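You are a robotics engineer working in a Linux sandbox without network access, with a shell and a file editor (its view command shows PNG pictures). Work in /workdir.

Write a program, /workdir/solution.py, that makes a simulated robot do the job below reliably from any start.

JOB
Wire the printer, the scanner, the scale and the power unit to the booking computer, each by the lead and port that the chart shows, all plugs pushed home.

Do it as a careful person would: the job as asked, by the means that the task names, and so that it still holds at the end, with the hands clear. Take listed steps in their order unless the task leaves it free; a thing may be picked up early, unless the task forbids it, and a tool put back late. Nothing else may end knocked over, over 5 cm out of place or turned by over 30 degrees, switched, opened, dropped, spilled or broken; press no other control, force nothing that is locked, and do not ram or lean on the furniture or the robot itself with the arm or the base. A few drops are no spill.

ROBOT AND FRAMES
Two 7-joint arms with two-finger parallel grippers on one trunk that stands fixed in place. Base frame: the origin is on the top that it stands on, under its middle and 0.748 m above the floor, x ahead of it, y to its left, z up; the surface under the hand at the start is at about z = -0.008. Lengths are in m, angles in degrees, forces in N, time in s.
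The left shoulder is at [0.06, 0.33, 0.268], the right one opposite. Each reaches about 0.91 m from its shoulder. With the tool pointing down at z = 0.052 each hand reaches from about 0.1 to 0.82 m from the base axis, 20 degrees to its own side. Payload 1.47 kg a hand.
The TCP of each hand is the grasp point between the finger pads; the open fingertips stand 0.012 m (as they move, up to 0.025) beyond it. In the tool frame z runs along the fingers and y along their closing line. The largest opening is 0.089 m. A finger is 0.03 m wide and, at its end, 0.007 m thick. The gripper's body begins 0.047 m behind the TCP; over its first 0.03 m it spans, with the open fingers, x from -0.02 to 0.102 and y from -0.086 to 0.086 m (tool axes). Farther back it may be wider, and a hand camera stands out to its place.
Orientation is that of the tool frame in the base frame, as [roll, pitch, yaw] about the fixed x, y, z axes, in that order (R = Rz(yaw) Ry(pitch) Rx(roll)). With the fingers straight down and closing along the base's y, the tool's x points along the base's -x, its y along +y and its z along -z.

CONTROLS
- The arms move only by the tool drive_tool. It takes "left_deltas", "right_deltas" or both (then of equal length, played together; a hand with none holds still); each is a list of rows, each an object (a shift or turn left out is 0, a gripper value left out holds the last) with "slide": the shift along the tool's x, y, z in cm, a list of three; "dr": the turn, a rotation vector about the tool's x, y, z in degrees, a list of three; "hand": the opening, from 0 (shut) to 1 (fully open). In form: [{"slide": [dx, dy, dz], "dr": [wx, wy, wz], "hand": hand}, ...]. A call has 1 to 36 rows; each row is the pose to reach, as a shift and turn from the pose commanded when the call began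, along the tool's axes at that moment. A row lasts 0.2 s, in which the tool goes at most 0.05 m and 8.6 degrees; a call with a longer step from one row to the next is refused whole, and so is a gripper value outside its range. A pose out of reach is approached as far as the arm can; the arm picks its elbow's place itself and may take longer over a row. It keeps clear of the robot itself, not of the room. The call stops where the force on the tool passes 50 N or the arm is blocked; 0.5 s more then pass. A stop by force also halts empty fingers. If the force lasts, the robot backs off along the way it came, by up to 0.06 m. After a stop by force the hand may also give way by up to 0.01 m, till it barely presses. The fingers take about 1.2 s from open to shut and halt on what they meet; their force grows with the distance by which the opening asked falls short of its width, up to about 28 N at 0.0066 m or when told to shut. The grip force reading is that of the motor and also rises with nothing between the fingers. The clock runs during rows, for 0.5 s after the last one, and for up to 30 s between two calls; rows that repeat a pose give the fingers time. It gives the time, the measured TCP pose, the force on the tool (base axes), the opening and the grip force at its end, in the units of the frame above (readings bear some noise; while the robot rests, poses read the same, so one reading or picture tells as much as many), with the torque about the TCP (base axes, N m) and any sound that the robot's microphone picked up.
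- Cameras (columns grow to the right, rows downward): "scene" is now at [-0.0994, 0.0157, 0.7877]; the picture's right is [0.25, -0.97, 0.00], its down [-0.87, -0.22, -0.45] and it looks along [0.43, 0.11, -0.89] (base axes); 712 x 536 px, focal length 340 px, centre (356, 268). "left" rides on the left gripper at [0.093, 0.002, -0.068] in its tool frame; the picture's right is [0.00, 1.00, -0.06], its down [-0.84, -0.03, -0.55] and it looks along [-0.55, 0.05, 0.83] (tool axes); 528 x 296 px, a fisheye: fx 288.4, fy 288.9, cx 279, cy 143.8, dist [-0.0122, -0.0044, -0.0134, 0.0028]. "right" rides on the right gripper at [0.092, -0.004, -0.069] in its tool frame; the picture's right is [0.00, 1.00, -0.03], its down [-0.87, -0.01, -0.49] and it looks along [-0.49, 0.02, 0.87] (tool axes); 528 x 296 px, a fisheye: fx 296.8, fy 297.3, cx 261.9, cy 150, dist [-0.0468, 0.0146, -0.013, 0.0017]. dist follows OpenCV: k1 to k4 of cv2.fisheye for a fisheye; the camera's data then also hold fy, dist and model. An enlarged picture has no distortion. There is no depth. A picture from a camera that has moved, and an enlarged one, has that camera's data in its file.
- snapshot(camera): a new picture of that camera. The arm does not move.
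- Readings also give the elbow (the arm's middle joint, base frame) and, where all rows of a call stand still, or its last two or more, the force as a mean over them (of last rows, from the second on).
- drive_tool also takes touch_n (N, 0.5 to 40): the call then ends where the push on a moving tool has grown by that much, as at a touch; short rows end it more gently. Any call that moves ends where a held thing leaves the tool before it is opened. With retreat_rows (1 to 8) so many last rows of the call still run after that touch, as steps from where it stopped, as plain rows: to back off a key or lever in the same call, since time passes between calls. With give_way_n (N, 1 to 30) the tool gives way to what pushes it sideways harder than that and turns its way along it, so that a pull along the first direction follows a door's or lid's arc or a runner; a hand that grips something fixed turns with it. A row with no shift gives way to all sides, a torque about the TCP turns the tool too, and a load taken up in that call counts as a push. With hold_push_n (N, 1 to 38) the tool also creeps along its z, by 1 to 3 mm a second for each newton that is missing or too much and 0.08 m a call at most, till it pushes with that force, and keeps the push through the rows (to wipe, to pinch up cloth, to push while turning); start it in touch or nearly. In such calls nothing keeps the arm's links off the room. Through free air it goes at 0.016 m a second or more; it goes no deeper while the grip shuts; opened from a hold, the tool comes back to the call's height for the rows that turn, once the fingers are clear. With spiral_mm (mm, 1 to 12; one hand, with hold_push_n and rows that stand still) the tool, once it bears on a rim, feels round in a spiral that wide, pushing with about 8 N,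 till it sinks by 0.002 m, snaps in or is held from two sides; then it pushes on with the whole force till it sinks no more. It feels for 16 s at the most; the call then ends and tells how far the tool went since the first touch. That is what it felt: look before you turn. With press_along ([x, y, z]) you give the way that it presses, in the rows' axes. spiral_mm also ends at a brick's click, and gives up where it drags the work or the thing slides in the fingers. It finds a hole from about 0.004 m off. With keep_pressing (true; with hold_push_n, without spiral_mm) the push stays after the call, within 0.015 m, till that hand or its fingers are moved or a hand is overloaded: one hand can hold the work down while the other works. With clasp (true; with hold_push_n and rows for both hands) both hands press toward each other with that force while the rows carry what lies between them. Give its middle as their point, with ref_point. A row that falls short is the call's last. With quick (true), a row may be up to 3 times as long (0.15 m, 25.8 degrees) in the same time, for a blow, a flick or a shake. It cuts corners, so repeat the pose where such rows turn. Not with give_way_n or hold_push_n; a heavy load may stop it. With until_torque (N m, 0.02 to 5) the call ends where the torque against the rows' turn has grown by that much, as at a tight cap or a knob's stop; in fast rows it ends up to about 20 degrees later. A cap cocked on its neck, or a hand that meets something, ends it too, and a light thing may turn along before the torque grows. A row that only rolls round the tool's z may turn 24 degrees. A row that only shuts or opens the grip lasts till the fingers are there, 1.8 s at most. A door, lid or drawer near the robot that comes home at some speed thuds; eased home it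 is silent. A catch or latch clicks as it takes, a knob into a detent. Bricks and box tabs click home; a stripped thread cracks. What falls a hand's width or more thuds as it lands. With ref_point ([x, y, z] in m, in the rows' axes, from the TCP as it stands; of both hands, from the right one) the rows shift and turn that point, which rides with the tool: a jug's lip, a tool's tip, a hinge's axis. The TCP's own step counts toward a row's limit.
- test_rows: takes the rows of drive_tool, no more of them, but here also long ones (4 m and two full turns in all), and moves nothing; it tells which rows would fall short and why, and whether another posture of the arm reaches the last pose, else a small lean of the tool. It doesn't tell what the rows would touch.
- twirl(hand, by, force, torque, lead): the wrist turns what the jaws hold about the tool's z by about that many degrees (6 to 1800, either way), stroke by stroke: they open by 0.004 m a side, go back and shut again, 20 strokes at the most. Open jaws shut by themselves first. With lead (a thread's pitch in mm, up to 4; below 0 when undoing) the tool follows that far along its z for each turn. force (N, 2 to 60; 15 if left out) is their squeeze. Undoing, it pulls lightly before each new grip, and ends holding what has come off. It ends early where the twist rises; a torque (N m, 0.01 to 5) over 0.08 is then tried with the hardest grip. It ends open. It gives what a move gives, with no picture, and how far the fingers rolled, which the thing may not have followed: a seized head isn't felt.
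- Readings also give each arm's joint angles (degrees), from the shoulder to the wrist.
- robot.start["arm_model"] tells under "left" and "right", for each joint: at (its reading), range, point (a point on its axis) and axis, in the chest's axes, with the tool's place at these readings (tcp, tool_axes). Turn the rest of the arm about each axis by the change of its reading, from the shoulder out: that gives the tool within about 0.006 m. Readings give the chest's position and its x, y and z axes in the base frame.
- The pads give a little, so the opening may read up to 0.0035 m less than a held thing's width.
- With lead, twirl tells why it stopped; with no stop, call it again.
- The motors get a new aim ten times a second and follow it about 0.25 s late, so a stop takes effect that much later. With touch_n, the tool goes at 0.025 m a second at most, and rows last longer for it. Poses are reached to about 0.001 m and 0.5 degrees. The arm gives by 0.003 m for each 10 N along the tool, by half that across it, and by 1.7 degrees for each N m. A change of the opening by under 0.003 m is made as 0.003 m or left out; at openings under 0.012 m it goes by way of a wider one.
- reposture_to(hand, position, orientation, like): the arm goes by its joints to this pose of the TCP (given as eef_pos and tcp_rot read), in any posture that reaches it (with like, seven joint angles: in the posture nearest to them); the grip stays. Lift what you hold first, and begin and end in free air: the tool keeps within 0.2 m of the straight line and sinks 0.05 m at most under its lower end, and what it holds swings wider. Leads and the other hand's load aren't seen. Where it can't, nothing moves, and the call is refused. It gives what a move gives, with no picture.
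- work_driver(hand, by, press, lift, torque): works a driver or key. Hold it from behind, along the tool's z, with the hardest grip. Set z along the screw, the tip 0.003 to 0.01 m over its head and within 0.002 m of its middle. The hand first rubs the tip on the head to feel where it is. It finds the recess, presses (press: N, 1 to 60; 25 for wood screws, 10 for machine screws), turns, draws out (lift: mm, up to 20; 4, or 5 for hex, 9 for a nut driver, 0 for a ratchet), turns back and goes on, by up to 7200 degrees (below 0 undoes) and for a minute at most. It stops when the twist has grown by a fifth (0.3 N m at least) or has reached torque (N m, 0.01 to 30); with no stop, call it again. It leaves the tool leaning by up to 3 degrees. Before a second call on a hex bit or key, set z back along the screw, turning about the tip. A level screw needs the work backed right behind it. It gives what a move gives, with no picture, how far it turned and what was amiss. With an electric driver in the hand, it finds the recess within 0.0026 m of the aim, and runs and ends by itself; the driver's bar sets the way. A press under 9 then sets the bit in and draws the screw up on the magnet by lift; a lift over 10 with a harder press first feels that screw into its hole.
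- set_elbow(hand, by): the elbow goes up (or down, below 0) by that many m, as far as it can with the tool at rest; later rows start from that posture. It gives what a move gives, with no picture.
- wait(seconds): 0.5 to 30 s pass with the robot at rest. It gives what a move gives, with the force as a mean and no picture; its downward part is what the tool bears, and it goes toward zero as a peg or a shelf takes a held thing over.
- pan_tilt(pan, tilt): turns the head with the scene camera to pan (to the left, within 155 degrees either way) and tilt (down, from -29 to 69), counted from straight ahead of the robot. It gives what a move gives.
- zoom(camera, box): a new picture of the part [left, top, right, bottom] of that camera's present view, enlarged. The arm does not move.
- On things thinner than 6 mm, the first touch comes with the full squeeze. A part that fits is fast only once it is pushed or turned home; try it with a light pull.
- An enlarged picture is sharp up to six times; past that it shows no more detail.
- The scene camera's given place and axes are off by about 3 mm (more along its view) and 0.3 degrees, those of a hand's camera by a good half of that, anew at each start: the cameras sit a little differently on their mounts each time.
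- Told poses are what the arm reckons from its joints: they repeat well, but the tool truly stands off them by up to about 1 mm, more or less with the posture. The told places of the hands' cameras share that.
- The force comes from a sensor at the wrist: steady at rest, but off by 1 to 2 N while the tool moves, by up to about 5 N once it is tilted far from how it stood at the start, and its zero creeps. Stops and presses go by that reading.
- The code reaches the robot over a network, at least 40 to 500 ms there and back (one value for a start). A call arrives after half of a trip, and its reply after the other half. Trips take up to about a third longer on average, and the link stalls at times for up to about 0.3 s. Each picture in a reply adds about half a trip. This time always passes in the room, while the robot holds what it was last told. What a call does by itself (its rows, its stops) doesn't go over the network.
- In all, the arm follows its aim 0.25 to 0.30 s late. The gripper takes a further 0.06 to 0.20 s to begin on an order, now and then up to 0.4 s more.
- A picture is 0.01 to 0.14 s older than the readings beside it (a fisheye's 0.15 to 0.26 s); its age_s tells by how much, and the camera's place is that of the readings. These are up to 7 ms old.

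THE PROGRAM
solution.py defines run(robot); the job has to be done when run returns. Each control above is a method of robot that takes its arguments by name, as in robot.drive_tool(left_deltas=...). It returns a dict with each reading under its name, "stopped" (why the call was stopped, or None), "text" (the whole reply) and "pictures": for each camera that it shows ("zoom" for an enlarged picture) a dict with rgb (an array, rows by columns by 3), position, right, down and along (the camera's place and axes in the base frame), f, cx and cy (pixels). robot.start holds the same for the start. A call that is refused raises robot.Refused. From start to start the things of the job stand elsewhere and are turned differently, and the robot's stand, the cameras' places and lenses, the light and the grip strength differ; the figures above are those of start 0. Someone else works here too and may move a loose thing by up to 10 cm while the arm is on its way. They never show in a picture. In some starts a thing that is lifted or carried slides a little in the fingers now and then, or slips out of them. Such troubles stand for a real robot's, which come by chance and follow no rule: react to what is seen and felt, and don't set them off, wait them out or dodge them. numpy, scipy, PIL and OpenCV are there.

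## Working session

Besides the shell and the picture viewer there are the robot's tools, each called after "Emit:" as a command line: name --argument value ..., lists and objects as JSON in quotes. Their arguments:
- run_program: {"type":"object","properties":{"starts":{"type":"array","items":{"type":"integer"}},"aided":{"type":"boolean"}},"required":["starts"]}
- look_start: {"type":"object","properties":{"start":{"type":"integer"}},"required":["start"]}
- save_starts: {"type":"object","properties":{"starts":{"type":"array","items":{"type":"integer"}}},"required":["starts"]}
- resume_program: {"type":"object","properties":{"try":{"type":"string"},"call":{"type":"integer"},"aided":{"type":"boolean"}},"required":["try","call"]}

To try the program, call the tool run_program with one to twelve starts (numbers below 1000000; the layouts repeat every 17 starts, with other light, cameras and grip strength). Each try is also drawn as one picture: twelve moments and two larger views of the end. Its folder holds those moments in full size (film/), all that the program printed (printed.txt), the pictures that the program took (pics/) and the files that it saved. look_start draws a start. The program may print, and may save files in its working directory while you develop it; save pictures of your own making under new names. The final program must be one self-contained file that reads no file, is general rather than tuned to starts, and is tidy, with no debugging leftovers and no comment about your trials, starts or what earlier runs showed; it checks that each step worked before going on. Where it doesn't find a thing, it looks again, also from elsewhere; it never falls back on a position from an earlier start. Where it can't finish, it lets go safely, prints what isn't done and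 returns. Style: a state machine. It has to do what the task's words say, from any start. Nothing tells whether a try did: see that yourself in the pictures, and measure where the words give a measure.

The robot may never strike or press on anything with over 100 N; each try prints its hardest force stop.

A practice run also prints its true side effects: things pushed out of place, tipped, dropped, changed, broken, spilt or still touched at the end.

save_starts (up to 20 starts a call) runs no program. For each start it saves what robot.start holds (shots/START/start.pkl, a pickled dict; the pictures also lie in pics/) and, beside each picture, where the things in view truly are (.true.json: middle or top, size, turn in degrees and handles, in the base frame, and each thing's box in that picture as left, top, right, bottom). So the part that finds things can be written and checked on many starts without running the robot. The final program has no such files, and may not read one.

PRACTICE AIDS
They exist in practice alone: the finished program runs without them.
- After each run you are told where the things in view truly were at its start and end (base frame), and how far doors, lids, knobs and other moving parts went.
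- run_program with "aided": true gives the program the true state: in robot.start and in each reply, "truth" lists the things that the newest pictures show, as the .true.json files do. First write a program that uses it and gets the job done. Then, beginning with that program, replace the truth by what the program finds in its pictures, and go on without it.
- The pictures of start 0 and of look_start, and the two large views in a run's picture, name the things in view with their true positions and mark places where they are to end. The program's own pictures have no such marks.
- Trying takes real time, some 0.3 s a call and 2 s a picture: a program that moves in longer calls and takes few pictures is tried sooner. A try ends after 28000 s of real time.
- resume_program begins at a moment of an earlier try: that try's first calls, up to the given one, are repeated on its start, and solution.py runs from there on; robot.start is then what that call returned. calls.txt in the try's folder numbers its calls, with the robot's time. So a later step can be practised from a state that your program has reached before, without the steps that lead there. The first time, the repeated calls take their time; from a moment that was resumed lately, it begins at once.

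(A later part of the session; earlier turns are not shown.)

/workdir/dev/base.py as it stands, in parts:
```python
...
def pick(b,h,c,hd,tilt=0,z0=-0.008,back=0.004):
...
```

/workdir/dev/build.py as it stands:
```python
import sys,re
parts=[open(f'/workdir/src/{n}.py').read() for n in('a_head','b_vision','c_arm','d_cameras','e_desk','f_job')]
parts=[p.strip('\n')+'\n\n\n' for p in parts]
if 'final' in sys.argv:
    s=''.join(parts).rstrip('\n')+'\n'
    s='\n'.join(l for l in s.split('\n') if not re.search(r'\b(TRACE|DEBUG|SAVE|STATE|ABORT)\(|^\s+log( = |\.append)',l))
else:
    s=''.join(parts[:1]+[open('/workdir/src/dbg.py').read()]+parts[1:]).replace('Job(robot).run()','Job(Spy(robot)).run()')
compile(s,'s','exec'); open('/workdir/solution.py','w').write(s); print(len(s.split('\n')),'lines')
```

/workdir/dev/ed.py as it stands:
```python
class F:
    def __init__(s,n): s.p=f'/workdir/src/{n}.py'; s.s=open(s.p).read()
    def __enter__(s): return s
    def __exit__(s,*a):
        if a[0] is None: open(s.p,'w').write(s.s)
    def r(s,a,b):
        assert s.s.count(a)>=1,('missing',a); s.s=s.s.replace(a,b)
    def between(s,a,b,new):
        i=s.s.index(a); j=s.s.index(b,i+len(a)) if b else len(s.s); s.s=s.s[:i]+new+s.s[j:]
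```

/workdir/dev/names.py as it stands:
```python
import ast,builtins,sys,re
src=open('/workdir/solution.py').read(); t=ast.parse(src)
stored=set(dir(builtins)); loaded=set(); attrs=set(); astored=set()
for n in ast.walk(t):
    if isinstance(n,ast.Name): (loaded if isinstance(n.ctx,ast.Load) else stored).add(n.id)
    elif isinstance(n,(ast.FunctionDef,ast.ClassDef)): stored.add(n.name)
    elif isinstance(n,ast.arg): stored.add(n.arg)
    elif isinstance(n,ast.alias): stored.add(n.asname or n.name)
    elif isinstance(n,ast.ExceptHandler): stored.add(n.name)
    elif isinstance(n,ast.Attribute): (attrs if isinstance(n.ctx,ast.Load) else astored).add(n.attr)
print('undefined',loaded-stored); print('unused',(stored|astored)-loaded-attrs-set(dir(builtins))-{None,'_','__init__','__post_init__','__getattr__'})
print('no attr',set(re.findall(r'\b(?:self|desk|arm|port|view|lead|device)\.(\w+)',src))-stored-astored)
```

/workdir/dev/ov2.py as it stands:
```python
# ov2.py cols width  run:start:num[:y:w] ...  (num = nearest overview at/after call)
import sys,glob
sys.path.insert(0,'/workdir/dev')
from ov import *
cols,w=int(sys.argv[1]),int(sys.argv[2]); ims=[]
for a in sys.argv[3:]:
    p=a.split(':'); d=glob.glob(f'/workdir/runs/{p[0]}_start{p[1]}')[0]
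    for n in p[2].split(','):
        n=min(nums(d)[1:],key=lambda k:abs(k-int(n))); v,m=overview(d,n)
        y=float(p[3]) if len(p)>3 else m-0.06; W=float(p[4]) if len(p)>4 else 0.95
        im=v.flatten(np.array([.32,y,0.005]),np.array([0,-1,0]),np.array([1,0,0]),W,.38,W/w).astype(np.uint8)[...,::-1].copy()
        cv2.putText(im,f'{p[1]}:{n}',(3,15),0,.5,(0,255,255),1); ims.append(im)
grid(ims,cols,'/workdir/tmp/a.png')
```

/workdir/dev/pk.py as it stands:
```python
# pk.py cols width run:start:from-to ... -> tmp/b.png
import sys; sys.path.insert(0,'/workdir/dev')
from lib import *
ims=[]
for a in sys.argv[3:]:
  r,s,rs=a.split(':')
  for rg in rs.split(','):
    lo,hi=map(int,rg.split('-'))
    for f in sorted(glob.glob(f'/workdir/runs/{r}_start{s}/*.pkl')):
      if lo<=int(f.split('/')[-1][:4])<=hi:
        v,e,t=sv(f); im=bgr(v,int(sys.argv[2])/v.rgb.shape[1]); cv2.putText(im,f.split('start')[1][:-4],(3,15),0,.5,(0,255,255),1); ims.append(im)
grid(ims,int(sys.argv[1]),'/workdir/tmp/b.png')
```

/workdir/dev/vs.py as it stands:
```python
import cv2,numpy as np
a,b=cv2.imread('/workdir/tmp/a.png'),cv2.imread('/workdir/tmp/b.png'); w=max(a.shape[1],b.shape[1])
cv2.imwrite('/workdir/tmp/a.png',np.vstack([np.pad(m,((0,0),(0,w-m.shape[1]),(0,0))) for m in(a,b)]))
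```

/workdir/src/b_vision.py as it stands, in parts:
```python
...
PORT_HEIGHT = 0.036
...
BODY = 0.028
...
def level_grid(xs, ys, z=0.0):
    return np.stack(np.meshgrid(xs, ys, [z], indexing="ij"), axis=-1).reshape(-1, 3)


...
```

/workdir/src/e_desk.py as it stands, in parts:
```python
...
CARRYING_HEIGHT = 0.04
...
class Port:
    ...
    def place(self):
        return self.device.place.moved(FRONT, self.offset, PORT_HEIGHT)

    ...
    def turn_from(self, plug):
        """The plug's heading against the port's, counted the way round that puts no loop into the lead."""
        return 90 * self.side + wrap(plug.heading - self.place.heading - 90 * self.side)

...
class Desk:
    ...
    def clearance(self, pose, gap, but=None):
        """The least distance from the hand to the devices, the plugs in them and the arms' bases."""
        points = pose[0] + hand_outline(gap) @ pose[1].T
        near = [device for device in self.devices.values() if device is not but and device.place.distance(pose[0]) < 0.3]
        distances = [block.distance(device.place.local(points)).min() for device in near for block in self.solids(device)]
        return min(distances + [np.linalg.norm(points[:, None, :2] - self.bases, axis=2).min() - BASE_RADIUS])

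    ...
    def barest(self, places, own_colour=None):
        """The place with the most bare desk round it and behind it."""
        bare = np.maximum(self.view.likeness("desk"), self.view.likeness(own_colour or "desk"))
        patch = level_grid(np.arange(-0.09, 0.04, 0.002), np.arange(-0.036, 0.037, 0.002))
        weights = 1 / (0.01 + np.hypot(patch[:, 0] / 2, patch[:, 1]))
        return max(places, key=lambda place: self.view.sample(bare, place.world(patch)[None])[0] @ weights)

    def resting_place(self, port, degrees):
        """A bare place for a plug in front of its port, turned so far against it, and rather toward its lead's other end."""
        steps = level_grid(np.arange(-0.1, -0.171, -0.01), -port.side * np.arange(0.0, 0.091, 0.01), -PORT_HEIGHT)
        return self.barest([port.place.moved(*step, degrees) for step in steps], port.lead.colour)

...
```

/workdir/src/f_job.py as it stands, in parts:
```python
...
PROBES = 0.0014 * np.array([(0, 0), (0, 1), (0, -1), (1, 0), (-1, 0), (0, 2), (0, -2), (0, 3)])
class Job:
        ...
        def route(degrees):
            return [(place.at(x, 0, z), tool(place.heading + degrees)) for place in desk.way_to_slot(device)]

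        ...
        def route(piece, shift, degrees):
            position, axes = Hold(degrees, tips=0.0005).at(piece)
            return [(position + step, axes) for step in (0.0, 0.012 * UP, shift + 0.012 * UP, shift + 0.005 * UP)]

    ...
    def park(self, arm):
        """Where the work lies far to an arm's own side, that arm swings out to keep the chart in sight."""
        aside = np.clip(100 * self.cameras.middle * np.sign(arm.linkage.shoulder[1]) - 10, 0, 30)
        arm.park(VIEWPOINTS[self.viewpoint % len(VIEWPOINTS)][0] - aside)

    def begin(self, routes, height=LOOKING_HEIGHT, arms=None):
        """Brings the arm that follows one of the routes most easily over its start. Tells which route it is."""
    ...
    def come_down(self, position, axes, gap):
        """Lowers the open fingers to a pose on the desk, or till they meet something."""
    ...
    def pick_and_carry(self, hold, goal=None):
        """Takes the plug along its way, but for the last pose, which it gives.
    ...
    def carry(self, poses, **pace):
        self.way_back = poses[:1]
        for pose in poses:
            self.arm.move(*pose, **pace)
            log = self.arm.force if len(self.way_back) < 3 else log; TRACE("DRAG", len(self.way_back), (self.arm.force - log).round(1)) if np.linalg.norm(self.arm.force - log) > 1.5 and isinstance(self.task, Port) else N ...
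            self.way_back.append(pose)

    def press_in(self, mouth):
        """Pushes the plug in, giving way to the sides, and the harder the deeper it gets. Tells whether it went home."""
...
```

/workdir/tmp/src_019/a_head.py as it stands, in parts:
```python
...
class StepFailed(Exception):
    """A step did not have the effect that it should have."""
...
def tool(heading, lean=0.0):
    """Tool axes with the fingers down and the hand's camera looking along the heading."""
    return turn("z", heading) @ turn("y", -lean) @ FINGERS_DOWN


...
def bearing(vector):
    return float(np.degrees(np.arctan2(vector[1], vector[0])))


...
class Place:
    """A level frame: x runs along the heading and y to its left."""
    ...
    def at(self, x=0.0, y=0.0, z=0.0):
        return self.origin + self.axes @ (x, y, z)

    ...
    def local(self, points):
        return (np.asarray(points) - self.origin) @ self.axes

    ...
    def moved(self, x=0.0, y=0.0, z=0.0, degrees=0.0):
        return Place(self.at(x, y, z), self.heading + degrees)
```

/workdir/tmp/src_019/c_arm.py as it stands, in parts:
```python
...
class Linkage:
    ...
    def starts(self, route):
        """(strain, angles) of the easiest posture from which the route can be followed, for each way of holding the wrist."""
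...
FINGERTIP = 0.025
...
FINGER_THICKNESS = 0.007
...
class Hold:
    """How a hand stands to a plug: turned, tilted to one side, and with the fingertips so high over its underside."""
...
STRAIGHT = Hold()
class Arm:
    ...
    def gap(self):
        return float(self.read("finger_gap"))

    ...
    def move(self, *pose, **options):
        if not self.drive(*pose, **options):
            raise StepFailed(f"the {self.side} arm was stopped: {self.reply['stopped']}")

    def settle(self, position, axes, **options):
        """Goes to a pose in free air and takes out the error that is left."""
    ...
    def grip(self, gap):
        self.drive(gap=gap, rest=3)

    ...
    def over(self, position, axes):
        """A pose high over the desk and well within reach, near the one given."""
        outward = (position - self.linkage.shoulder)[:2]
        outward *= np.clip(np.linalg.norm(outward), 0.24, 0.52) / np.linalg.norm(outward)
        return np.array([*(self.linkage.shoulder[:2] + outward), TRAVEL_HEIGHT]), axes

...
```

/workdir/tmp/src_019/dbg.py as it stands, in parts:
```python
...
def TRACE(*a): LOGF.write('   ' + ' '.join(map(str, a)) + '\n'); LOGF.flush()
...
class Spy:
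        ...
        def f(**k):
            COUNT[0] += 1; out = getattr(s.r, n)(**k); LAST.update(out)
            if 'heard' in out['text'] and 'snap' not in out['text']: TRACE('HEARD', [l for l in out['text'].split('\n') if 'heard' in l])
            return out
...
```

Emit:
run_program --starts '[21,18,19,22,23,25]' --aided true

```text
start 21: the program ran to its end; ended at 1362 s after 745 calls; force stops 0; side effects: none; picture: runs/020_start21/film.png
truly, at the start (base frame, m): white lead middle [0.179, 0.044, 0.003]; white plug middle [0.252, 0.255, 0.005], turned -7.0 degrees; white plug middle [0.094, -0.167, 0.005], turned 172.0 degrees; orange lead middle [0.344, 0.012, 0.003]; orange plug middle [0.366, 0.195, 0.005], turned -39.0 degrees; orange plug middle [0.371, -0.176, 0.005], turned 145.0 degrees; yellow lead middle [0.334, -0.095, 0.004]; yellow plug middle [0.265, 0.088, 0.007], turned 27.0 degrees; yellow plug middle [0.345, -0.292, 0.007], turned 178.0 degrees; black lead middle [0.311, -0.123, 0.004]; black plug middle [0.391, 0.105, 0.006], turned -30.0 degrees; black plug middle [0.293, -0.367, 0.006], turned -176.0 degrees; desk scanner middle [0.478, 0.149, 0.083], turned -87.0 degrees; desk scale middle [0.468, -0.26, 0.035], turned -92.0 degrees; waybill printer middle [0.45, 0.332, 0.055], turned -36.0 degrees; booking computer middle [0.462, -0.044, 0.032], turned -95.0 degrees
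truly, at the end (base frame, m): white lead middle [0.308, 0.17, 0.017]; white plug middle [0.422, 0.285, 0.036], turned -92.0 degrees; white plug middle [0.412, 0.05, 0.036], turned -92.0 degrees; orange lead middle [0.319, 0.045, 0.017]; orange plug middle [0.416, 0.153, 0.036], turned -92.0 degrees; orange plug middle [0.408, -0.042, 0.036], turned -92.0 degrees; yellow lead middle [0.305, -0.176, 0.018]; yellow plug middle [0.408, -0.088, 0.036], turned -92.0 degrees; yellow plug middle [0.402, -0.258, 0.036], turned -92.0 degrees; black lead middle [0.287, -0.261, 0.016]; black plug middle [0.405, -0.134, 0.036], turned -92.0 degrees; black plug middle [0.394, -0.402, 0.036], turned -92.0 degrees
745  All plugs are home.

start 18: the program ran to its end; ended at 1516 s after 884 calls; force stops 0; side effects: none; picture: runs/020_start18/film.png
truly, at the start (base frame, m): white lead middle [0.115, 0.063, 0.0]; white plug middle [0.206, 0.252, 0.003], turned -51.0 degrees; white plug middle [0.099, -0.161, 0.003], turned 169.0 degrees; orange lead middle [0.275, 0.079, 0.0]; orange plug middle [0.256, 0.29, 0.003], turned 5.0 degrees; orange plug middle [0.295, -0.132, 0.003], turned -175.0 degrees; yellow lead middle [0.373, -0.185, 0.001]; yellow plug middle [0.305, 0.003, 0.004], turned 21.0 degrees; yellow plug middle [0.366, -0.372, 0.004], turned 151.0 degrees; black lead middle [0.357, -0.074, 0.001]; black plug middle [0.318, 0.148, 0.004], turned 41.0 degrees; black plug middle [0.276, -0.292, 0.004], turned 126.0 degrees; desk scanner middle [0.45, 0.161, 0.08], turned -79.0 degrees; booking computer middle [0.462, -0.062, 0.029], turned -91.0 degrees; waybill printer middle [0.431, 0.303, 0.053], turned -66.0 degrees; desk scale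 middle [0.483, -0.291, 0.033], turned -92.0 degrees
truly, at the end (base frame, m): white lead middle [0.291, 0.14, 0.015]; white plug middle [0.393, 0.262, 0.033], turned -87.0 degrees; white plug middle [0.405, 0.027, 0.033], turned -87.0 degrees; orange lead middle [0.302, 0.03, 0.015]; orange plug middle [0.4, 0.127, 0.033], turned -87.0 degrees; orange plug middle [0.41, -0.065, 0.033], turned -87.0 degrees; yellow lead middle [0.325, -0.185, 0.014]; yellow plug middle [0.414, -0.111, 0.033], turned -86.0 degrees; yellow plug middle [0.423, -0.294, 0.033], turned -87.0 degrees; black lead middle [0.311, -0.302, 0.012]; black plug middle [0.414, -0.157, 0.033], turned -87.0 degrees; black plug middle [0.428, -0.428, 0.033], turned -87.0 degrees
591 ORANGE>COMPUTER aim_plug: the hand felt nothing where something should be
617 ORANGE>COMPUTER fetch_plug: the fingers do not get down beside the plug
765 ORANGE>COMPUTER reel_in: the right arm was stopped: stopped in row 2 (right hand): the force on the tool changed by as much as was asked; the comm
884  All plugs are home.

start 19: the program ran to its end; ended at 1318 s after 771 calls; force stops 0; side effects: none; picture: runs/020_start19/film.png
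truly, at the start (base frame, m): white lead middle [0.199, 0.206, 0.002]; white plug middle [0.3, 0.377, 0.005], turned -60.0 degrees; white plug middle [0.212, -0.013, 0.005], turned -177.0 degrees; orange lead middle [0.29, 0.064, 0.002]; orange plug middle [0.29, 0.275, 0.005], turned 2.0 degrees; orange plug middle [0.267, -0.145, 0.005], turned 169.0 degrees; yellow lead middle [0.307, -0.119, 0.003]; yellow plug middle [0.333, 0.081, 0.006], turned -2.0 degrees; yellow plug middle [0.271, -0.315, 0.006], turned 169.0 degrees; black lead middle [0.389, -0.184, 0.002]; black plug middle [0.384, 0.042, 0.006], turned 47.0 degrees; black plug middle [0.281, -0.398, 0.006], turned 137.0 degrees; desk scale middle [0.479, -0.261, 0.035], turned -95.0 degrees; desk scanner middle [0.475, 0.155, 0.082], turned -86.0 degrees; power unit middle [0.501, -0.42, 0.034], turned -82.0 degrees; booking computer middle [0.488, -0.039, 0.031], turned -86.0 degrees
truly, at the end (base frame, m): white lead middle [0.296, 0.162, 0.017]; white plug middle [0.397, 0.285, 0.035], turned -86.0 degrees; white plug middle [0.413, 0.048, 0.035], turned -86.0 degrees; orange lead middle [0.31, 0.05, 0.016]; orange plug middle [0.406, 0.151, 0.035], turned -86.0 degrees; orange plug middle [0.419, -0.043, 0.035], turned -86.0 degrees; yellow lead middle [0.331, -0.181, 0.019]; yellow plug middle [0.424, -0.089, 0.035], turned -86.0 degrees; yellow plug middle [0.436, -0.267, 0.035], turned -86.0 degrees; black lead middle [0.323, -0.271, 0.014]; black plug middle [0.425, -0.135, 0.035], turned -86.0 degrees; black plug middle [0.443, -0.404, 0.035], turned -86.0 degrees
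771  All plugs are home.

start 22: the program ran to its end; ended at 1500 s after 894 calls; force stops 0; side effects: none; picture: runs/020_start22/film.png
truly, at the start (base frame, m): white lead middle [0.232, 0.114, -0.003]; white plug middle [0.22, 0.311, -0.001], turned 47.0 degrees; white plug middle [0.16, -0.095, -0.001], turned 178.0 degrees; orange lead middle [0.282, 0.012, -0.003]; orange plug middle [0.319, 0.214, -0.001], turned -26.0 degrees; orange plug middle [0.218, -0.169, -0.001], turned 119.0 degrees; yellow lead middle [0.335, -0.189, -0.003]; yellow plug middle [0.381, 0.006, 0.001], turned -16.0 degrees; yellow plug middle [0.226, -0.338, 0.001], turned 111.0 degrees; black lead middle [0.275, -0.232, -0.003]; black plug middle [0.263, 0.014, 0.0], turned -6.0 degrees; black plug middle [0.299, -0.477, 0.0], turned -172.0 degrees; desk scale middle [0.442, -0.269, 0.029], turned -90.0 degrees; desk scanner middle [0.425, 0.169, 0.077], turned -88.0 degrees; booking computer middle [0.465, -0.05, 0.026], turned -94.0 degrees; power unit middle [0.391, -0.428, 0.029], turned -91.0 degrees
truly, at the end (base frame, m): white lead middle [0.303, 0.171, 0.011]; white plug middle [0.419, 0.286, 0.029], turned -94.0 degrees; white plug middle [0.402, 0.046, 0.03], turned -94.0 degrees; orange lead middle [0.301, 0.054, 0.011]; orange plug middle [0.41, 0.15, 0.029], turned -94.0 degrees; orange plug middle [0.396, -0.046, 0.029], turned -94.0 degrees; yellow lead middle [0.288, -0.183, 0.012]; yellow plug middle [0.395, -0.091, 0.03], turned -94.0 degrees; yellow plug middle [0.383, -0.265, 0.03], turned -94.0 degrees; black lead middle [0.214, -0.311, 0.005]; black plug middle [0.283, -0.192, 0.003], turned -57.0 degrees; black plug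 middle [0.372, -0.402, 0.03], turned -94.0 degrees
675 BLACK>COMPUTER fetch_plug: the plug is not squarely in the fingers
799 BLACK>COMPUTER reel_in: neither the BLACK plug nor its cord can be got at
820 BLACK>COMPUTER fetch_plug: the plug is not squarely in the fingers
829 BLACK>COMPUTER reel_in: neither the BLACK plug nor its cord can be got at
850 BLACK>COMPUTER fetch_plug: the plug is not squarely in the fingers
859 BLACK>COMPUTER reel_in: neither the BLACK plug nor its cord can be got at
880 BLACK>COMPUTER fetch_plug: the plug is not squarely in the fingers
889 BLACK>COMPUTER reel_in: neither the BLACK plug nor its cord can be got at
894  Not done: the BLACK lead at the COMPUTER.

start 23: the program ran to its end; ended at 2184 s after 1126 calls; force stops 0; side effects: none; picture: runs/020_start23/film.png
truly, at the start (base frame, m): white lead middle [0.21, 0.262, -0.001]; white plug middle [0.298, 0.469, 0.002], turned -5.0 degrees; white plug middle [0.194, 0.047, 0.002], turned -160.0 degrees; orange lead middle [0.33, 0.303, -0.001]; orange plug middle [0.339, 0.514, 0.002], turned -2.0 degrees; orange plug middle [0.321, 0.092, 0.002], turned 178.0 degrees; yellow lead middle [0.31, -0.024, 0.0]; yellow plug middle [0.291, 0.178, 0.003], turned 8.0 degrees; yellow plug middle [0.371, -0.213, 0.003], turned -144.0 degrees; black lead middle [0.267, 0.039, 0.0]; black plug middle [0.249, 0.285, 0.003], turned 7.0 degrees; black plug middle [0.284, -0.206, 0.003], turned -168.0 degrees; desk scanner middle [0.41, 0.331, 0.079], turned -83.0 degrees; desk scale middle [0.49, -0.083, 0.032], turned -86.0 degrees; wiring chart middle [0.647, 0.079, 0.129], turned -85.0 degrees; booking computer middle [0.466, 0.134, 0.028], turned -86.0 degrees
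truly, at the end (base frame, m): white lead middle [0.28, 0.335, 0.015]; white plug middle [0.381, 0.457, 0.032], turned -86.0 degrees; white plug middle [0.398, 0.221, 0.032], turned -86.0 degrees; orange lead middle [0.274, 0.23, 0.007]; orange plug middle [0.318, 0.311, 0.004], turned -110.0 degrees; orange plug middle [0.405, 0.129, 0.032], turned -86.0 degrees; yellow lead middle [0.315, -0.009, 0.015]; yellow plug middle [0.41, 0.083, 0.032], turned -86.0 degrees; yellow plug middle [0.423, -0.088, 0.032], turned -86.0 degrees; black lead middle [0.309, -0.097, 0.013]; black plug middle [0.412, 0.037, 0.032], turned -86.0 degrees; black plug middle [0.432, -0.229, 0.032], turned -86.0 degrees
467 ORANGE>SCANNER fetch_plug: the plug is not squarely in the fingers
501 ORANGE>SCANNER fetch_plug: the plug is not squarely in the fingers
534 ORANGE>SCANNER fetch_plug: the plug is not squarely in the fingers
567 ORANGE>SCANNER fetch_plug: the plug is not squarely in the fingers
930 ORANGE>SCANNER push_plug: a pose is out of the right arm's reach
997 ORANGE>SCANNER fetch_plug: the plug is not squarely in the fingers
1038 ORANGE>SCANNER fetch_plug: the plug is not squarely in the fingers
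1072 ORANGE>SCANNER fetch_plug: the plug is not squarely in the fingers
1110 ORANGE>SCANNER fetch_plug: the plug is not squarely in the fingers
1126  Not done: the ORANGE lead at the SCANNER.

start 25: the program ran to its end; ended at 1498 s after 819 calls; force stops 0; side effects: none; picture: runs/020_start25/film.png
truly, at the start (base frame, m): white lead middle [0.239, 0.15, 0.001]; white plug middle [0.259, 0.38, 0.003], turned -5.0 degrees; white plug middle [0.218, -0.081, 0.003], turned 175.0 degrees; orange lead middle [0.275, 0.092, 0.002]; orange plug middle [0.209, 0.29, 0.003], turned 6.0 degrees; orange plug middle [0.311, -0.113, 0.003], turned -177.0 degrees; yellow lead middle [0.372, -0.093, 0.001]; yellow plug middle [0.368, 0.11, 0.005], turned 1.0 degrees; yellow plug middle [0.376, -0.297, 0.005], turned -179.0 degrees; black lead middle [0.234, -0.041, 0.001]; black plug middle [0.18, 0.197, 0.004], turned 3.0 degrees; black plug middle [0.276, -0.279, 0.004], turned -170.0 degrees; desk scale middle [0.475, -0.227, 0.033], turned -92.0 degrees; desk scanner middle [0.449, 0.203, 0.081], turned -69.0 degrees; booking computer middle [0.47, -0.012, 0.03], turned -87.0 degrees; power unit middle [0.506, -0.392, 0.033], turned -150.0 degrees
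truly, at the end (base frame, m): white lead middle [0.29, 0.19, 0.015]; white plug middle [0.389, 0.318, 0.034], turned -86.0 degrees; white plug middle [0.407, 0.075, 0.033], turned -86.0 degrees; orange lead middle [0.304, 0.075, 0.015]; orange plug middle [0.399, 0.175, 0.033], turned -86.0 degrees; orange plug middle [0.414, -0.017, 0.033], turned -86.0 degrees; yellow lead middle [0.324, -0.154, 0.016]; yellow plug middle [0.419, -0.062, 0.034], turned -86.0 degrees; yellow plug middle [0.432, -0.234, 0.034], turned -86.0 degrees; black lead middle [0.317, -0.235, 0.013]; black plug middle [0.421, -0.108, 0.034], turned -86.0 degrees; black plug middle [0.439, -0.373, 0.033], turned -88.0 degrees
555 WHITE>COMPUTER aim_plug: the hand felt nothing where something should be
819  All plugs are home.
```

```bash
cd /workdir; N=2500 python dev/lg.py 020 22 380 900; N=3500 python dev/lg.py 020 23 400 1130; python dev/ov.py 020 22;  python dev/ov.py 020 23
```

```text
== 22 (layout 5) 
382 W>PRINT: ok | 
413 Y>SCALE: R3f ahead -21 tips 0.9 | ok | 
480 B>POWER: R2f ok | 
542 Y>COMPU: SHIFT REEL L1 reel [0.319 -0.063 -0.007] [-0.021 -0.159 0] | cord gap 0.0036 | 
570 B>COMPU: SHIFT L0 hold 154 (0, 0) jam [-100 -70] 58 | 
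600 O>COMPU: R1 ahead 9 tips 1.2 | ok | 
659 B>COMPU: L0 plug 0.43 [1 9] 2 T[0.5 -2 2.6] -1.8 90 | ahead 30 tips 2.0 | gap 0.0185 | !plug is not squarely in fingers | 
684 Y>COMPU: L0 ok | 
742 W>COMPU: R0 ok | 
799 B>COMPU: REEL !neither BLACK plug nor its cord can be got at | 
804 B>COMPU: L0 plug 0.36 [-1 9] 2 T[0.6 -2.2 2.6] -2.0 90 | ahead 33 tips 1.5 | gap 0.0179 | !plug is not squarely in fingers | 
829 B>COMPU: REEL !neither BLACK plug nor its cord can be got at | 
834 B>COMPU: L0 plug 0.36 [-1 9] 2 T[0.7 -2.9 2.6] -2.2 90 | ahead 33 tips 1.0 | gap 0.0185 | !plug is not squarely in fingers | 
859 B>COMPU: REEL !neither BLACK plug nor its cord can be got at | 
864 B>COMPU: L0 plug 0.39 [1 8] 1 T[-0 -2.5 2.6] -1.9 90 | ahead 33 tips 1.6 | gap 0.0185 | !plug is not squarely in fingers | 
889 B>COMPU: REEL !neither BLACK plug nor its cord can be got at | !BLACK lead at COMPUTER. |  894 t1499
== 23 (layout 6) 
413 B>POWER: ok | 
446 O>SCANN: R0 plug 0.51 [-1 1] -1 T[0.2 -0.9 2.6] 2.1 86 | ahead 6 tips 1.0 | gap 0.0204 | gap 0.0204 | gap 0.0204 | !plug is not squarely in fingers | 473 REACH | 
479 O>SCANN: R0 short:row 1: the arm would meet the other arm; shor | L2 gap 0.0196 | gap 0.0196 | gap 0.0196 | !plug is not squarely in fingers | 
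512 O>SCANN: R0 short:row 1: the arm would meet the other arm; shor | L2 gap 0.02 | gap 0.02 | gap 0.02 | !plug is not squarely in fingers | 
545 O>SCANN: R0 short:row 1: the arm would meet the other arm; shor | L2 gap 0.02 | gap 0.0196 | gap 0.0196 | !plug is not squarely in fingers | 
578 O>COMPU: SHIFT R0 hold 87 (0, 0) jam [-100 90] -88 | 
608 O>SCANN: L3 short:row 9: the arm would meet the robot's body; s | SHIFT L2f hold 128 (0, 0) [-100 0] 188 | ahead 24 tips 0.9 | gap 0.0185 | gap 0.0185 | 
648 W>COMPU: R0 ok | 
708 B>COMPU: L2f ok | 
770 Y>COMPU: L0 ok | 
828 O>COMPU: R0 ahead 39 tips 1.0 | ok | 
886 O>SCANN: R0 930 REACH | !a pose is out of right arm's reach | HEARD ['heard: pop'] | moved SCANNER [-16.5 -4.4 0] 4.9 |  942 SCANNER: L1 
971 O>SCANN: R0 short:row 1: the arm would meet the other arm; shor | L2f gap 0.0192 | gap 0.0192 | gap 0.0192 | !plug is not squarely in fingers | 
1012 O>SCANN: R0 short:row 1: the arm would meet the other arm; shor | L2f gap 0.02 | gap 0.02 | gap 0.02 | !plug is not squarely in fingers | 
1053 O>SCANN: R0 gap 0.02 | gap 0.02 | gap 0.02 | !plug is not squarely in fingers | 1078 REACH | 
1084 O>SCANN: R0 short:row 1: the arm would meet the other arm; shor | L2f gap 0.02 | gap 0.02 | gap 0.02 | !plug is not squarely in fingers | !ORANGE lead at SCANNER. |  1125 t2178
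[0, 4, 33, 269, 327, 391, 457, 526, 590, 619, 650, 710, 735, 794, 852, 857, 882, 887, 912, 917, 942, 947]
[0, 4, 34, 270, 310, 371, 436, 493, 527, 561, 595, 629, 660, 701, 762, 825, 884, 943, 1000, 1029, 1070, 1111, 1142, 1183]
```

```bash
cd /workdir && python dev/ov2.py 4 390 020:22:619,650,710:-0.1:0.6 020:23:493:0.3:0.6 && python dev/pk.py 6 260 020:22:570-590,659-675,804-820 020:23:446-467,479-500,512-530 && python dev/vs.py
```

```text
(no output)
```

View /workdir/tmp/a.png

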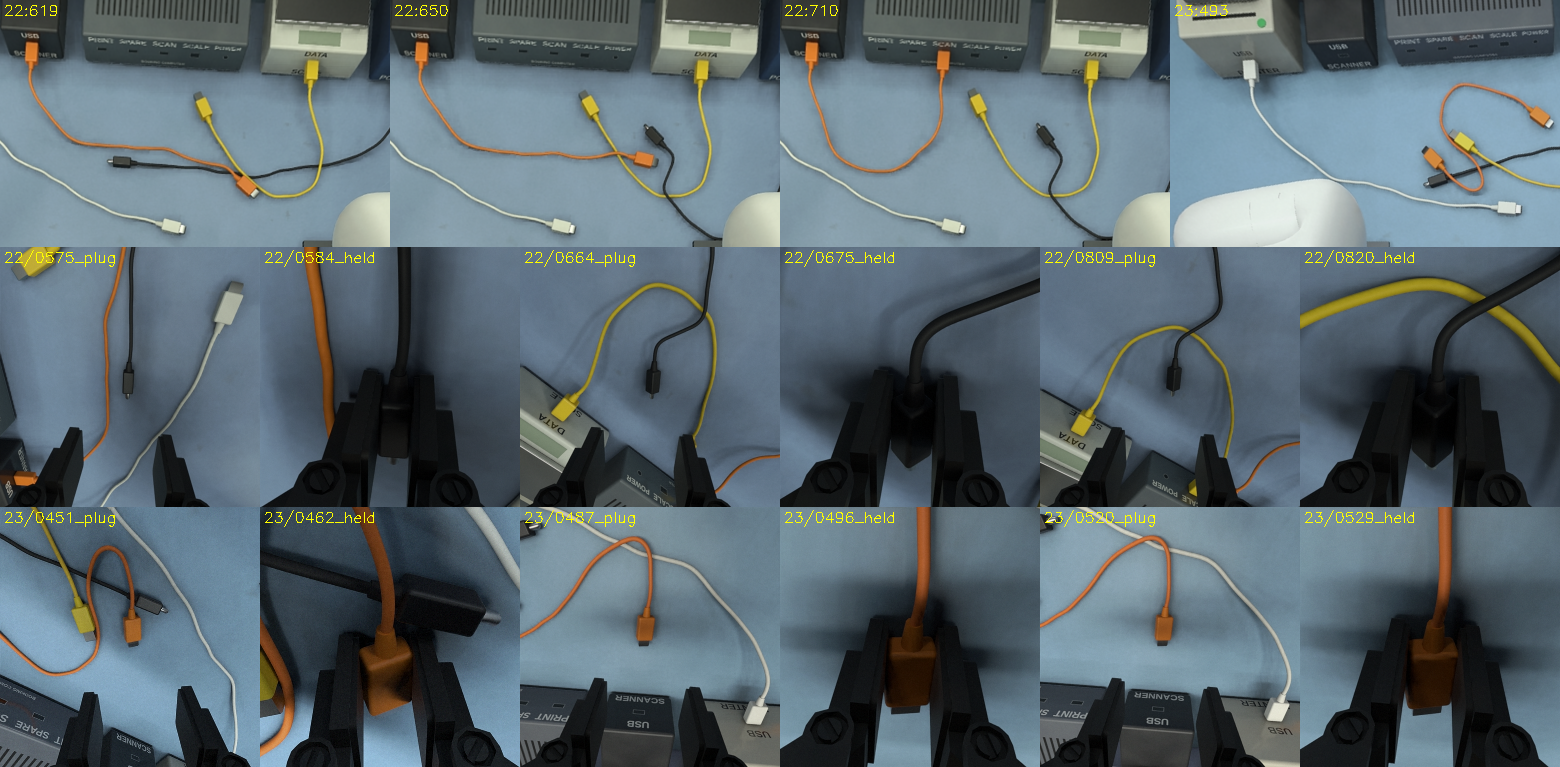

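```bash
cd /workdir && N=900 python dev/lg.py 020 23 230 412; N=1500 python dev/lg.py 020 18 540 830; N=600 python dev/lg.py 020 25 520 620; grep -h -A1 -B1 "out of reach" runs/020_start23/log.txt | cut -c1-330 | head -12; grep -h -B8 "felt nothing" runs/020_start{18,25}/log.txt | cut -c1-200; python dev/ov2.py 3 520 020:23:270,310,371:0.2:0.9 && python dev/pk.py 6 260 020:18:565-617 020:25:530-585 && python dev/vs.py
```

```text
== 23 (layout 6) 
234 O>SCANN: SHIFT L2f hold 53 (0, -10) [-130 -70] 37 | ahead 0.0 tips 3.5 | gap 0.0189 | gap 0.0189 | 
271 Y>SCALE: R0 ok | 
329 W>PRINT: L2f ok | 
391 B>POWER: R1  1125 t2178
== 18 (layout 1) 
561 O>COMPU: R3f plug 0.49 [-4 5] 0 T[1 -3 -0.2] 0.5 90 | ahead 12 tips 0.9 | !hand felt nothing where something should be | 
606 O>COMPU: R0 plug 0.42 [5 5] 0 T[-6.9 -1.3 10.8] -1.0 101 | ahead None tips 14.9 | !fingers do not get down beside plug | 
625 B>COMPU: L0 ahead -12 tips 1.5 | ok | 
686 Y>COMPU: SEARCH L0 search -0.07 [(0.22, [0.34, -0.07])] | L0 posture left [103 4 -50 107 4 71 -72] [90 4 -36 106 2 71 -71] None | ahead 33 tips 1.1 | ok | 
752 O>COMPU: REEL R0 reel [0.259 -0.079 -0.003] [-0.054 0.069 0] | cord gap 0.0032 | !right arm was stopped: stopped in row 2 (right hand): force on tool ch | 
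775 W>COMPU: R1 out 1.1 | ok |  884 t1514
== 25 (layout 8) 
529 W>COMPU: R0 ahead 27 tips 4.0 | !hand felt nothing where something should be | 
566 B>COMPU: SHIFT L0 hold 212 (0, 0) jam [-110 -70] 46 | 
594 W>COMPU: L0  819 t1495
471 t916 choose 
     473 r [245.6, 156.0, 270.0] e [40.7, 108.0, -115.7] F [0.2, 0.5, 0.5] 0.032  ['right hand out of reach, approached as far as the arm can: row 3 (row 3: the arm would meet the other arm; short by 0.015 m and 0.0 degrees)']
   options WC10.2/0.38 OS1.5/0.53 OC7.0/0.51 YC7.3/0.54 BC8.5/0.51
--
914 t1773 push_plug ORANGE>SCANNER
     930 r [394.3, 322.0, 52.9] e [-10.8, -3.7, -0.3] F [-8.3, 1.9, -0.1] 0.0179  ['right hand out of reach, approached as far as the arm can: row 2 (row 2: the arm is stretched; short by 0.003 m and 0.0 degrees)']
   !!! push_plug: a pose is out of the right arm's reach
--
1076 t2086 choose 
     1078 r [246.2, 155.7, 270.0] e [40.2, 102.1, -112.3] F [0.2, 0.7, -0.2] 0.0316  ['right hand out of reach, approached as far as the arm can: row 3 (row 3: the arm would meet the other arm; short by 0.009 m and 0.0 degrees)']
   options OS34.0/0.48
   options WC12.8/0.37 OC9.3/0.47 YC11.6/0.55 BC12.0/0.41
561 t971 approach_plug ORANGE>COMPUTER
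   begin right 0 2.56 [ -42.  -37.   50.  129. -152.  -78.   90.]
   plug 0.49 [-4.  5.] 0 T[ 1.  -3.  -0.2] 0.5 90
569 t993 fetch_plug ORANGE>COMPUTER
   landing 99999999|7410000000000000
   ahead 12 tips 0.9
590 t1030 aim_plug ORANGE>COMPUTER
   !!! aim_plug: the hand felt nothing where something should be
--
   options WC9.2/0.44 OC10.6/0.54 YC11.1/0.48 BC11.7/0.31
529 t977 approach_plug WHITE>COMPUTER
   begin right 0 0.01 [ 52. -33.   4. 140.   2.  73. -24.]
   plug 0.43 [-4. -5.] 1 
533 t992 fetch_plug WHITE>COMPUTER
   landing 79999999|9998643200000000
   ahead 27 tips 4.0
554 t1031 aim_plug WHITE>COMPUTER
   !!! aim_plug: the hand felt nothing where something should be
```

View /workdir/tmp/a.png

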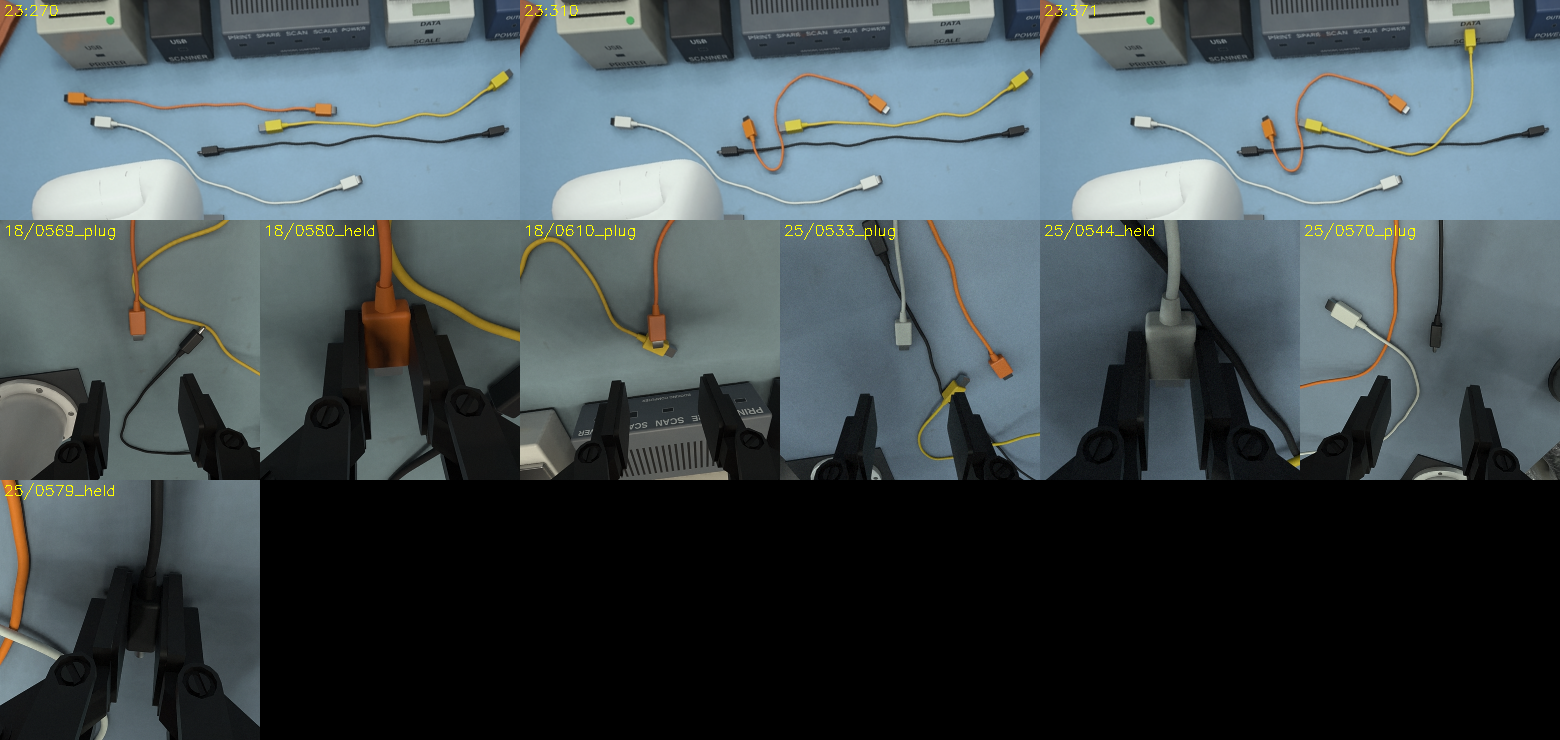

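```bash
cd /workdir && grep -A8 "^752 " runs/020_start18/log.txt | cut -c1-250; sed -n '/def pick_and_carry/,/def carry/p' src/f_job.py | head -5 >/dev/null; cat > tmp/e.py <<'E'
import sys; sys.path.insert(0,'/workdir/dev')
from ed import F
with F('b_vision') as f:
    f.r('''    @cached_property
    def plug(self):''','''    @property
    def diagonal(self):
        return np.hypot(self.width, self.height)

    def roll(self, gap):
        """How far a plug is rolled over between fingers that hold it by its edges at this gap."""
        return bearing((self.width, self.height)) - np.degrees(np.arccos(min(gap / self.diagonal, 1.0)))

    @cached_property
    def plug(self):''')
with F('e_desk') as f:
    f.between('''    def resting_place(''','''        return self.barest([port''','''    def resting_place(self, port, degrees, toward):
        """A bare place for a plug, turned so far against its port: in front of the port, or to the side toward a place."""
        aside = np.clip(port.place.local(toward.origin)[1], -0.09, 0.09)
        steps = level_grid(np.arange(-0.1, -0.171, -0.01), np.arange(min(aside, -0.02), max(aside, 0.02), 0.01), -PORT_HEIGHT)
''')
with F('f_job') as f:
    f.r('''            self.begin([[STRAIGHT.at(place) for place in port.way(self.plug)]])''',
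        '''            self.begin([[STRAIGHT.at(place) for place in port.way(self.plug) + [port.place.moved(0.015)]]])''')
    f.r('''        goals = [desk.resting_place(port, share * port.turn_from(self.plug)) for share in (0.4, 0.7, 1.0)]
''','''        toward = port.partner.place if self.jammed or port.failures else self.plug
        goals = [desk.resting_place(port, share * port.turn_from(self.plug), toward) for share in (0.4, 0.7, 1.0)]
''')
    f.r('''        self.way_back = [self.pick_and_carry(hold, goal)]
''','''        self.way_back = [self.carry_plug(port.way(self.pick(hold), goal))]
''')
    f.between('''        end, port = self.pick_and_carry(STRAIGHT), self.task''','''        self.arm.move(*end, touch_n=6)''','''        port, lead = self.task, self.task.lead
        way = port.way(self.pick(STRAIGHT))
        if not lead.round_port:
            self.square_grip()
        end = self.carry_plug(way)
        rest = self.desk.resting_place(port, 0.0, port.partner.place)
        self.way_back = [self.hold.at(place) for place in (rest, rest.moved(z=CARRYING_HEIGHT), way[-3])]
        if not (lead.round_port or self.holds_squarely(0.001)):
            raise StepFailed("the plug is not squarely in the fingers")
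''')
    f.r('''        self.mouth = place.moved(place.local(touching)[0], shift[1], FINGERTIP + self.hold.tips - lead.height / 2)
''','''        height = arm.gap if lead.round_port else lead.height
        self.mouth = place.moved(place.local(touching)[0], shift[1], FINGERTIP + self.hold.tips - height / 2)
''')
    f.r('''        for strain, index, arm, angles in sorted(options, key=lambda option: option[0])[:6]:
            idle = next(other for other in self.arms if other is not arm)
            if min(np.hypot(*(position - idle.linkage.shoulder)[:2]) for position, _ in routes[index]) < 0.28:
                idle.park(-60)
            else:
                self.park(idle)
''','''        for strain, index, arm, angles in sorted(options, key=lambda option: option[0])[:6]:
            if crowds(arm, routes[index]):
                other[arm].park(-60)
            else:
                self.park(other[arm])
''')
    f.r('''        options = [(strain, index, arm, angles) for index, route in enumerate(routes) for arm in arms or self.arms
                   for strain, angles in arm.linkage.starts([arm.over(*route[0])] + route)]
''','''        other = dict(zip(self.arms, self.arms[::-1]))

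        def crowds(arm, route):
            return min(np.hypot(*(position - other[arm].linkage.shoulder)[:2]) for position, _ in route) < 0.28

        options = [(strain + 2 * crowds(arm, route), index, arm, angles) for index, route in enumerate(routes)
                   for arm in arms or self.arms for strain, angles in arm.linkage.starts([arm.over(*route[0])] + route)]
''')
    f.r('''    def pick_and_carry(self, hold, goal=None):
        """Takes the plug along its way, but for the last pose, which it gives.
''','''    def pick(self, hold):
        """Grips the plug where it lies. Gives the place from which it can be lifted without another lead.
''')
    f.between('''        self.check_grip(0.0035)
        port.awkward = False''','''    def carry(self''','''        self.check_grip()
        port.awkward = False
        return self.plug.moved(ahead - 0.012) if ahead and ahead < 0 else self.plug

    def square_grip(self):
        """A twisted cord rolls its plug onto an edge. The hand then tilts as far, to one side or the other, and grips anew."""
        arm, lead = self.arm, self.task.lead
        roll = min(lead.roll(arm.gap), 25.0)
        sine, cosine = np.sin(np.radians(roll)), np.cos(np.radians(roll))
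        middle = self.plug.at(GRIP_POINT, 0.0, (lead.width * sine + lead.height * cosine) / 2)
        tips = (STRAIGHT.tips + ((lead.opening - lead.width) / 2 + FINGER_THICKNESS) * sine) / cosine
        for tilt in (roll, -roll):
            axes = Hold(tilt=tilt).at(self.plug)[1]
            pose = middle - (FINGERTIP + tips - lead.height / 2) * axes[:, 2], axes
            if not self.holds_squarely(0.0007) and self.desk.clearance(pose, lead.opening) > 0.002:
                arm.grip(lead.opening)
                arm.move(*pose, turn_step=4.0, rest=2, touch_n=10)
                arm.grip(0.0)
                self.hold = Hold(tips=tips + (arm.position - pose[0])[2])
                TRACE("tilt", round(tilt), "gap", arm.gap, "tips", round(self.hold.tips * 1000, 1))

    def holds_squarely(self, slack):
        return self.arm.gap < self.task.lead.width + slack

    def check_grip(self):
        lead = self.task.lead
        TRACE("gap", self.arm.gap) if abs(self.arm.gap - self.task.lead.width) > 0.0005 else None
        if not lead.width - 0.002 < self.arm.gap < lead.diagonal + 0.0006:
            raise StepFailed("the plug is not in the fingers by itself and by its sides")

    def carry_plug(self, way):
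        """Takes the plug along its way, but for the last pose, which it gives. It feels its way if the grip is too wide."""
        *poses, end = [self.hold.at(place) for place in way]
        self.carry(poses, step=0.012, turn_step=6.0, **{} if self.holds_squarely(0.0025) else {"touch_n": 6})
        self.check_grip()
        return end

''')
with F('c_arm') as f:
    f.r('''place.at(-0.0055, 0.0, self.tips)''','''place.at(GRIP_POINT, 0.0, self.tips)''')
    f.r('''TRAVEL_HEIGHT = 0.27''','''GRIP_POINT = -0.0055
TRAVEL_HEIGHT = 0.27''')
E
python tmp/e.py; python dev/build.py; python dev/names.py; grep -h "^   out " runs/0{19,20}*/log.txt | awk '{print $2}' | sort -n | tr '\n' ' '
```

```text
752 t1303 approach_plug ORANGE>COMPUTER
752 t1303 reel_in ORANGE>COMPUTER
   begin right 0 0.0 [ 56. -31.  -3. 139.  -1.  72. -96.]
   reel [ 0.259 -0.079 -0.003] [-0.054  0.069  0.   ]
   cord gap 0.0032
   !!! reel_in: the right arm was stopped: stopped in row 2 (right hand): the force on the tool changed by as much as was asked; the commanded pose now lies on the row's line, as far along as the tool got
765 t1332 recover ORANGE>COMPUTER
768 t1337 choose 
   options WC12.8/0.38 OC13.6/0.43
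775 t1343 approach_plug WHITE>COMPUTER
1736 lines
undefined set()
unused {'time'}
no attr set()
1.1 2.2 2.2 3.4 3.5 3.5 3.5 3.8 4.0 4.1 4.2 4.2 4.3 4.4 4.4 4.5 4.5 4.5 4.5 4.5 4.5 4.6 4.6 4.7 4.7 4.8 4.8 4.8 5.0 5.0 5.0 5.1 5.1 5.1 5.2 5.2 5.2 5.3 5.3 5.3 5.3 5.4 5.4 5.4 5.5 5.6 5.6 5.6 5.7 5.7 5.8 5.8 5.8 5.9 5.9 5.9 6.0 6.0 6.0 6.0 6.0 6.2 6.2 6.2 6.3 6.4 6.4 6.4 6.5 6.5 6.5 6.6 6.6 6.7 6.7 6.8 6.9 6.9 6.9 8.0 
```

```bash
cd /workdir && grep -c "PORT" runs/0{17,19,20}_*/log.txt | tr '\n' ' '; grep -h "PORT\|HEARD\|moved\|DRAG" runs/020_*/log.txt | cut -c1-100 | head -20; grep -h "in at" runs/0{19,20}_*/log.txt | sort | uniq -c; grep -h "^   push " runs/020_*/log.txt | grep -v '\*' | cut -c1-200 | head
```

```text
runs/017_start17/log.txt:0 runs/017_start23/log.txt:0 runs/017_start24/log.txt:1 runs/017_start31/log.txt:0 runs/019_start17/log.txt:0 runs/019_start20/log.txt:0 runs/019_start21/log.txt:0 runs/019_start24/log.txt:0 runs/020_start18/log.txt:0 runs/020_start19/log.txt:0 runs/020_start21/log.txt:0 runs/020_start22/log.txt:0 runs/020_start23/log.txt:0 runs/020_start25/log.txt:0    HEARD ['heard: pop']
   moved SCANNER [-16.5  -4.4   0. ] 4.9
     74    in at 0.0 0.0
      3    in at 0.0 0.0014
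```

```bash
cd /workdir && cat > tmp/e.py <<'E'
import sys; sys.path.insert(0,'/workdir/dev')
from ed import F
with F('f_job') as f:
    f.r('''        self.carry(poses, step=0.005, touch_n=5)''','''        self.carry([arm.aim] + poses[1:], step=0.005, touch_n=5)''')
    f.r('''        if not ports:
            return self.finish
''','''        if not ports:
            return self.finish
        self.task = next((port for port in ports if port.filled and not port.awkward), None)
        if self.task:
            return self.press_home
''')
    f.r('''        for y, z in PROBES:
''','''        for y, z in PROBES:
            self.arm.settle(self.mouth.at(-0.002, y, z), tool(self.mouth.heading), step=0.005)
''')
    f.r('''        arm.settle(mouth.at(-0.002), axes, step=0.005)
''','')
    f.r('''    def release_plug(self):''','''    def press_home(self):
        """Grips and pushes a plug that sits in its port but was not felt to go home."""
        port, lead = self.task, self.task.lead
        port.awkward = True
        position, axes = STRAIGHT.at(port.place.moved(-BODY / 2 - 0.002, 0.0, -lead.height / 2))
        self.begin([[(position, axes), STRAIGHT.at(port.place.moved(0.015))]])
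        self.come_down(position, axes, lead.opening)
        self.arm.grip(0.0)
        self.check_grip()
        self.mouth = Place(self.arm.position, port.place.heading).moved(-lead.tip)
        if not self.press_in(self.mouth):
            raise StepFailed("the plug meets nothing")
        return self.release_plug

    def release_plug(self):''')
E
python tmp/e.py; python dev/build.py; python dev/names.py; sed -n '470,476p' runs/020_start23/calls.txt | cut -c1-80;  sed -n '793,800p' runs/020_start22/calls.txt | cut -c1-80
```

```text
1753 lines
undefined set()
unused {'time'}
no attr set()
470 922.2 s reposture_to
471 924.4 s reposture_to
472 924.8 s snapshot
473 925.5 s zoom
474 926.1 s zoom
475 926.8 s zoom
476 935.7 s reposture_to
793 1364.2 s zoom
794 1366.7 s drive_tool
795 1368.3 s drive_tool
796 1370.8 s drive_tool
797 1372.2 s drive_tool
798 1373.5 s drive_tool
799 1374.9 s drive_tool
800 1377.3 s drive_tool
```

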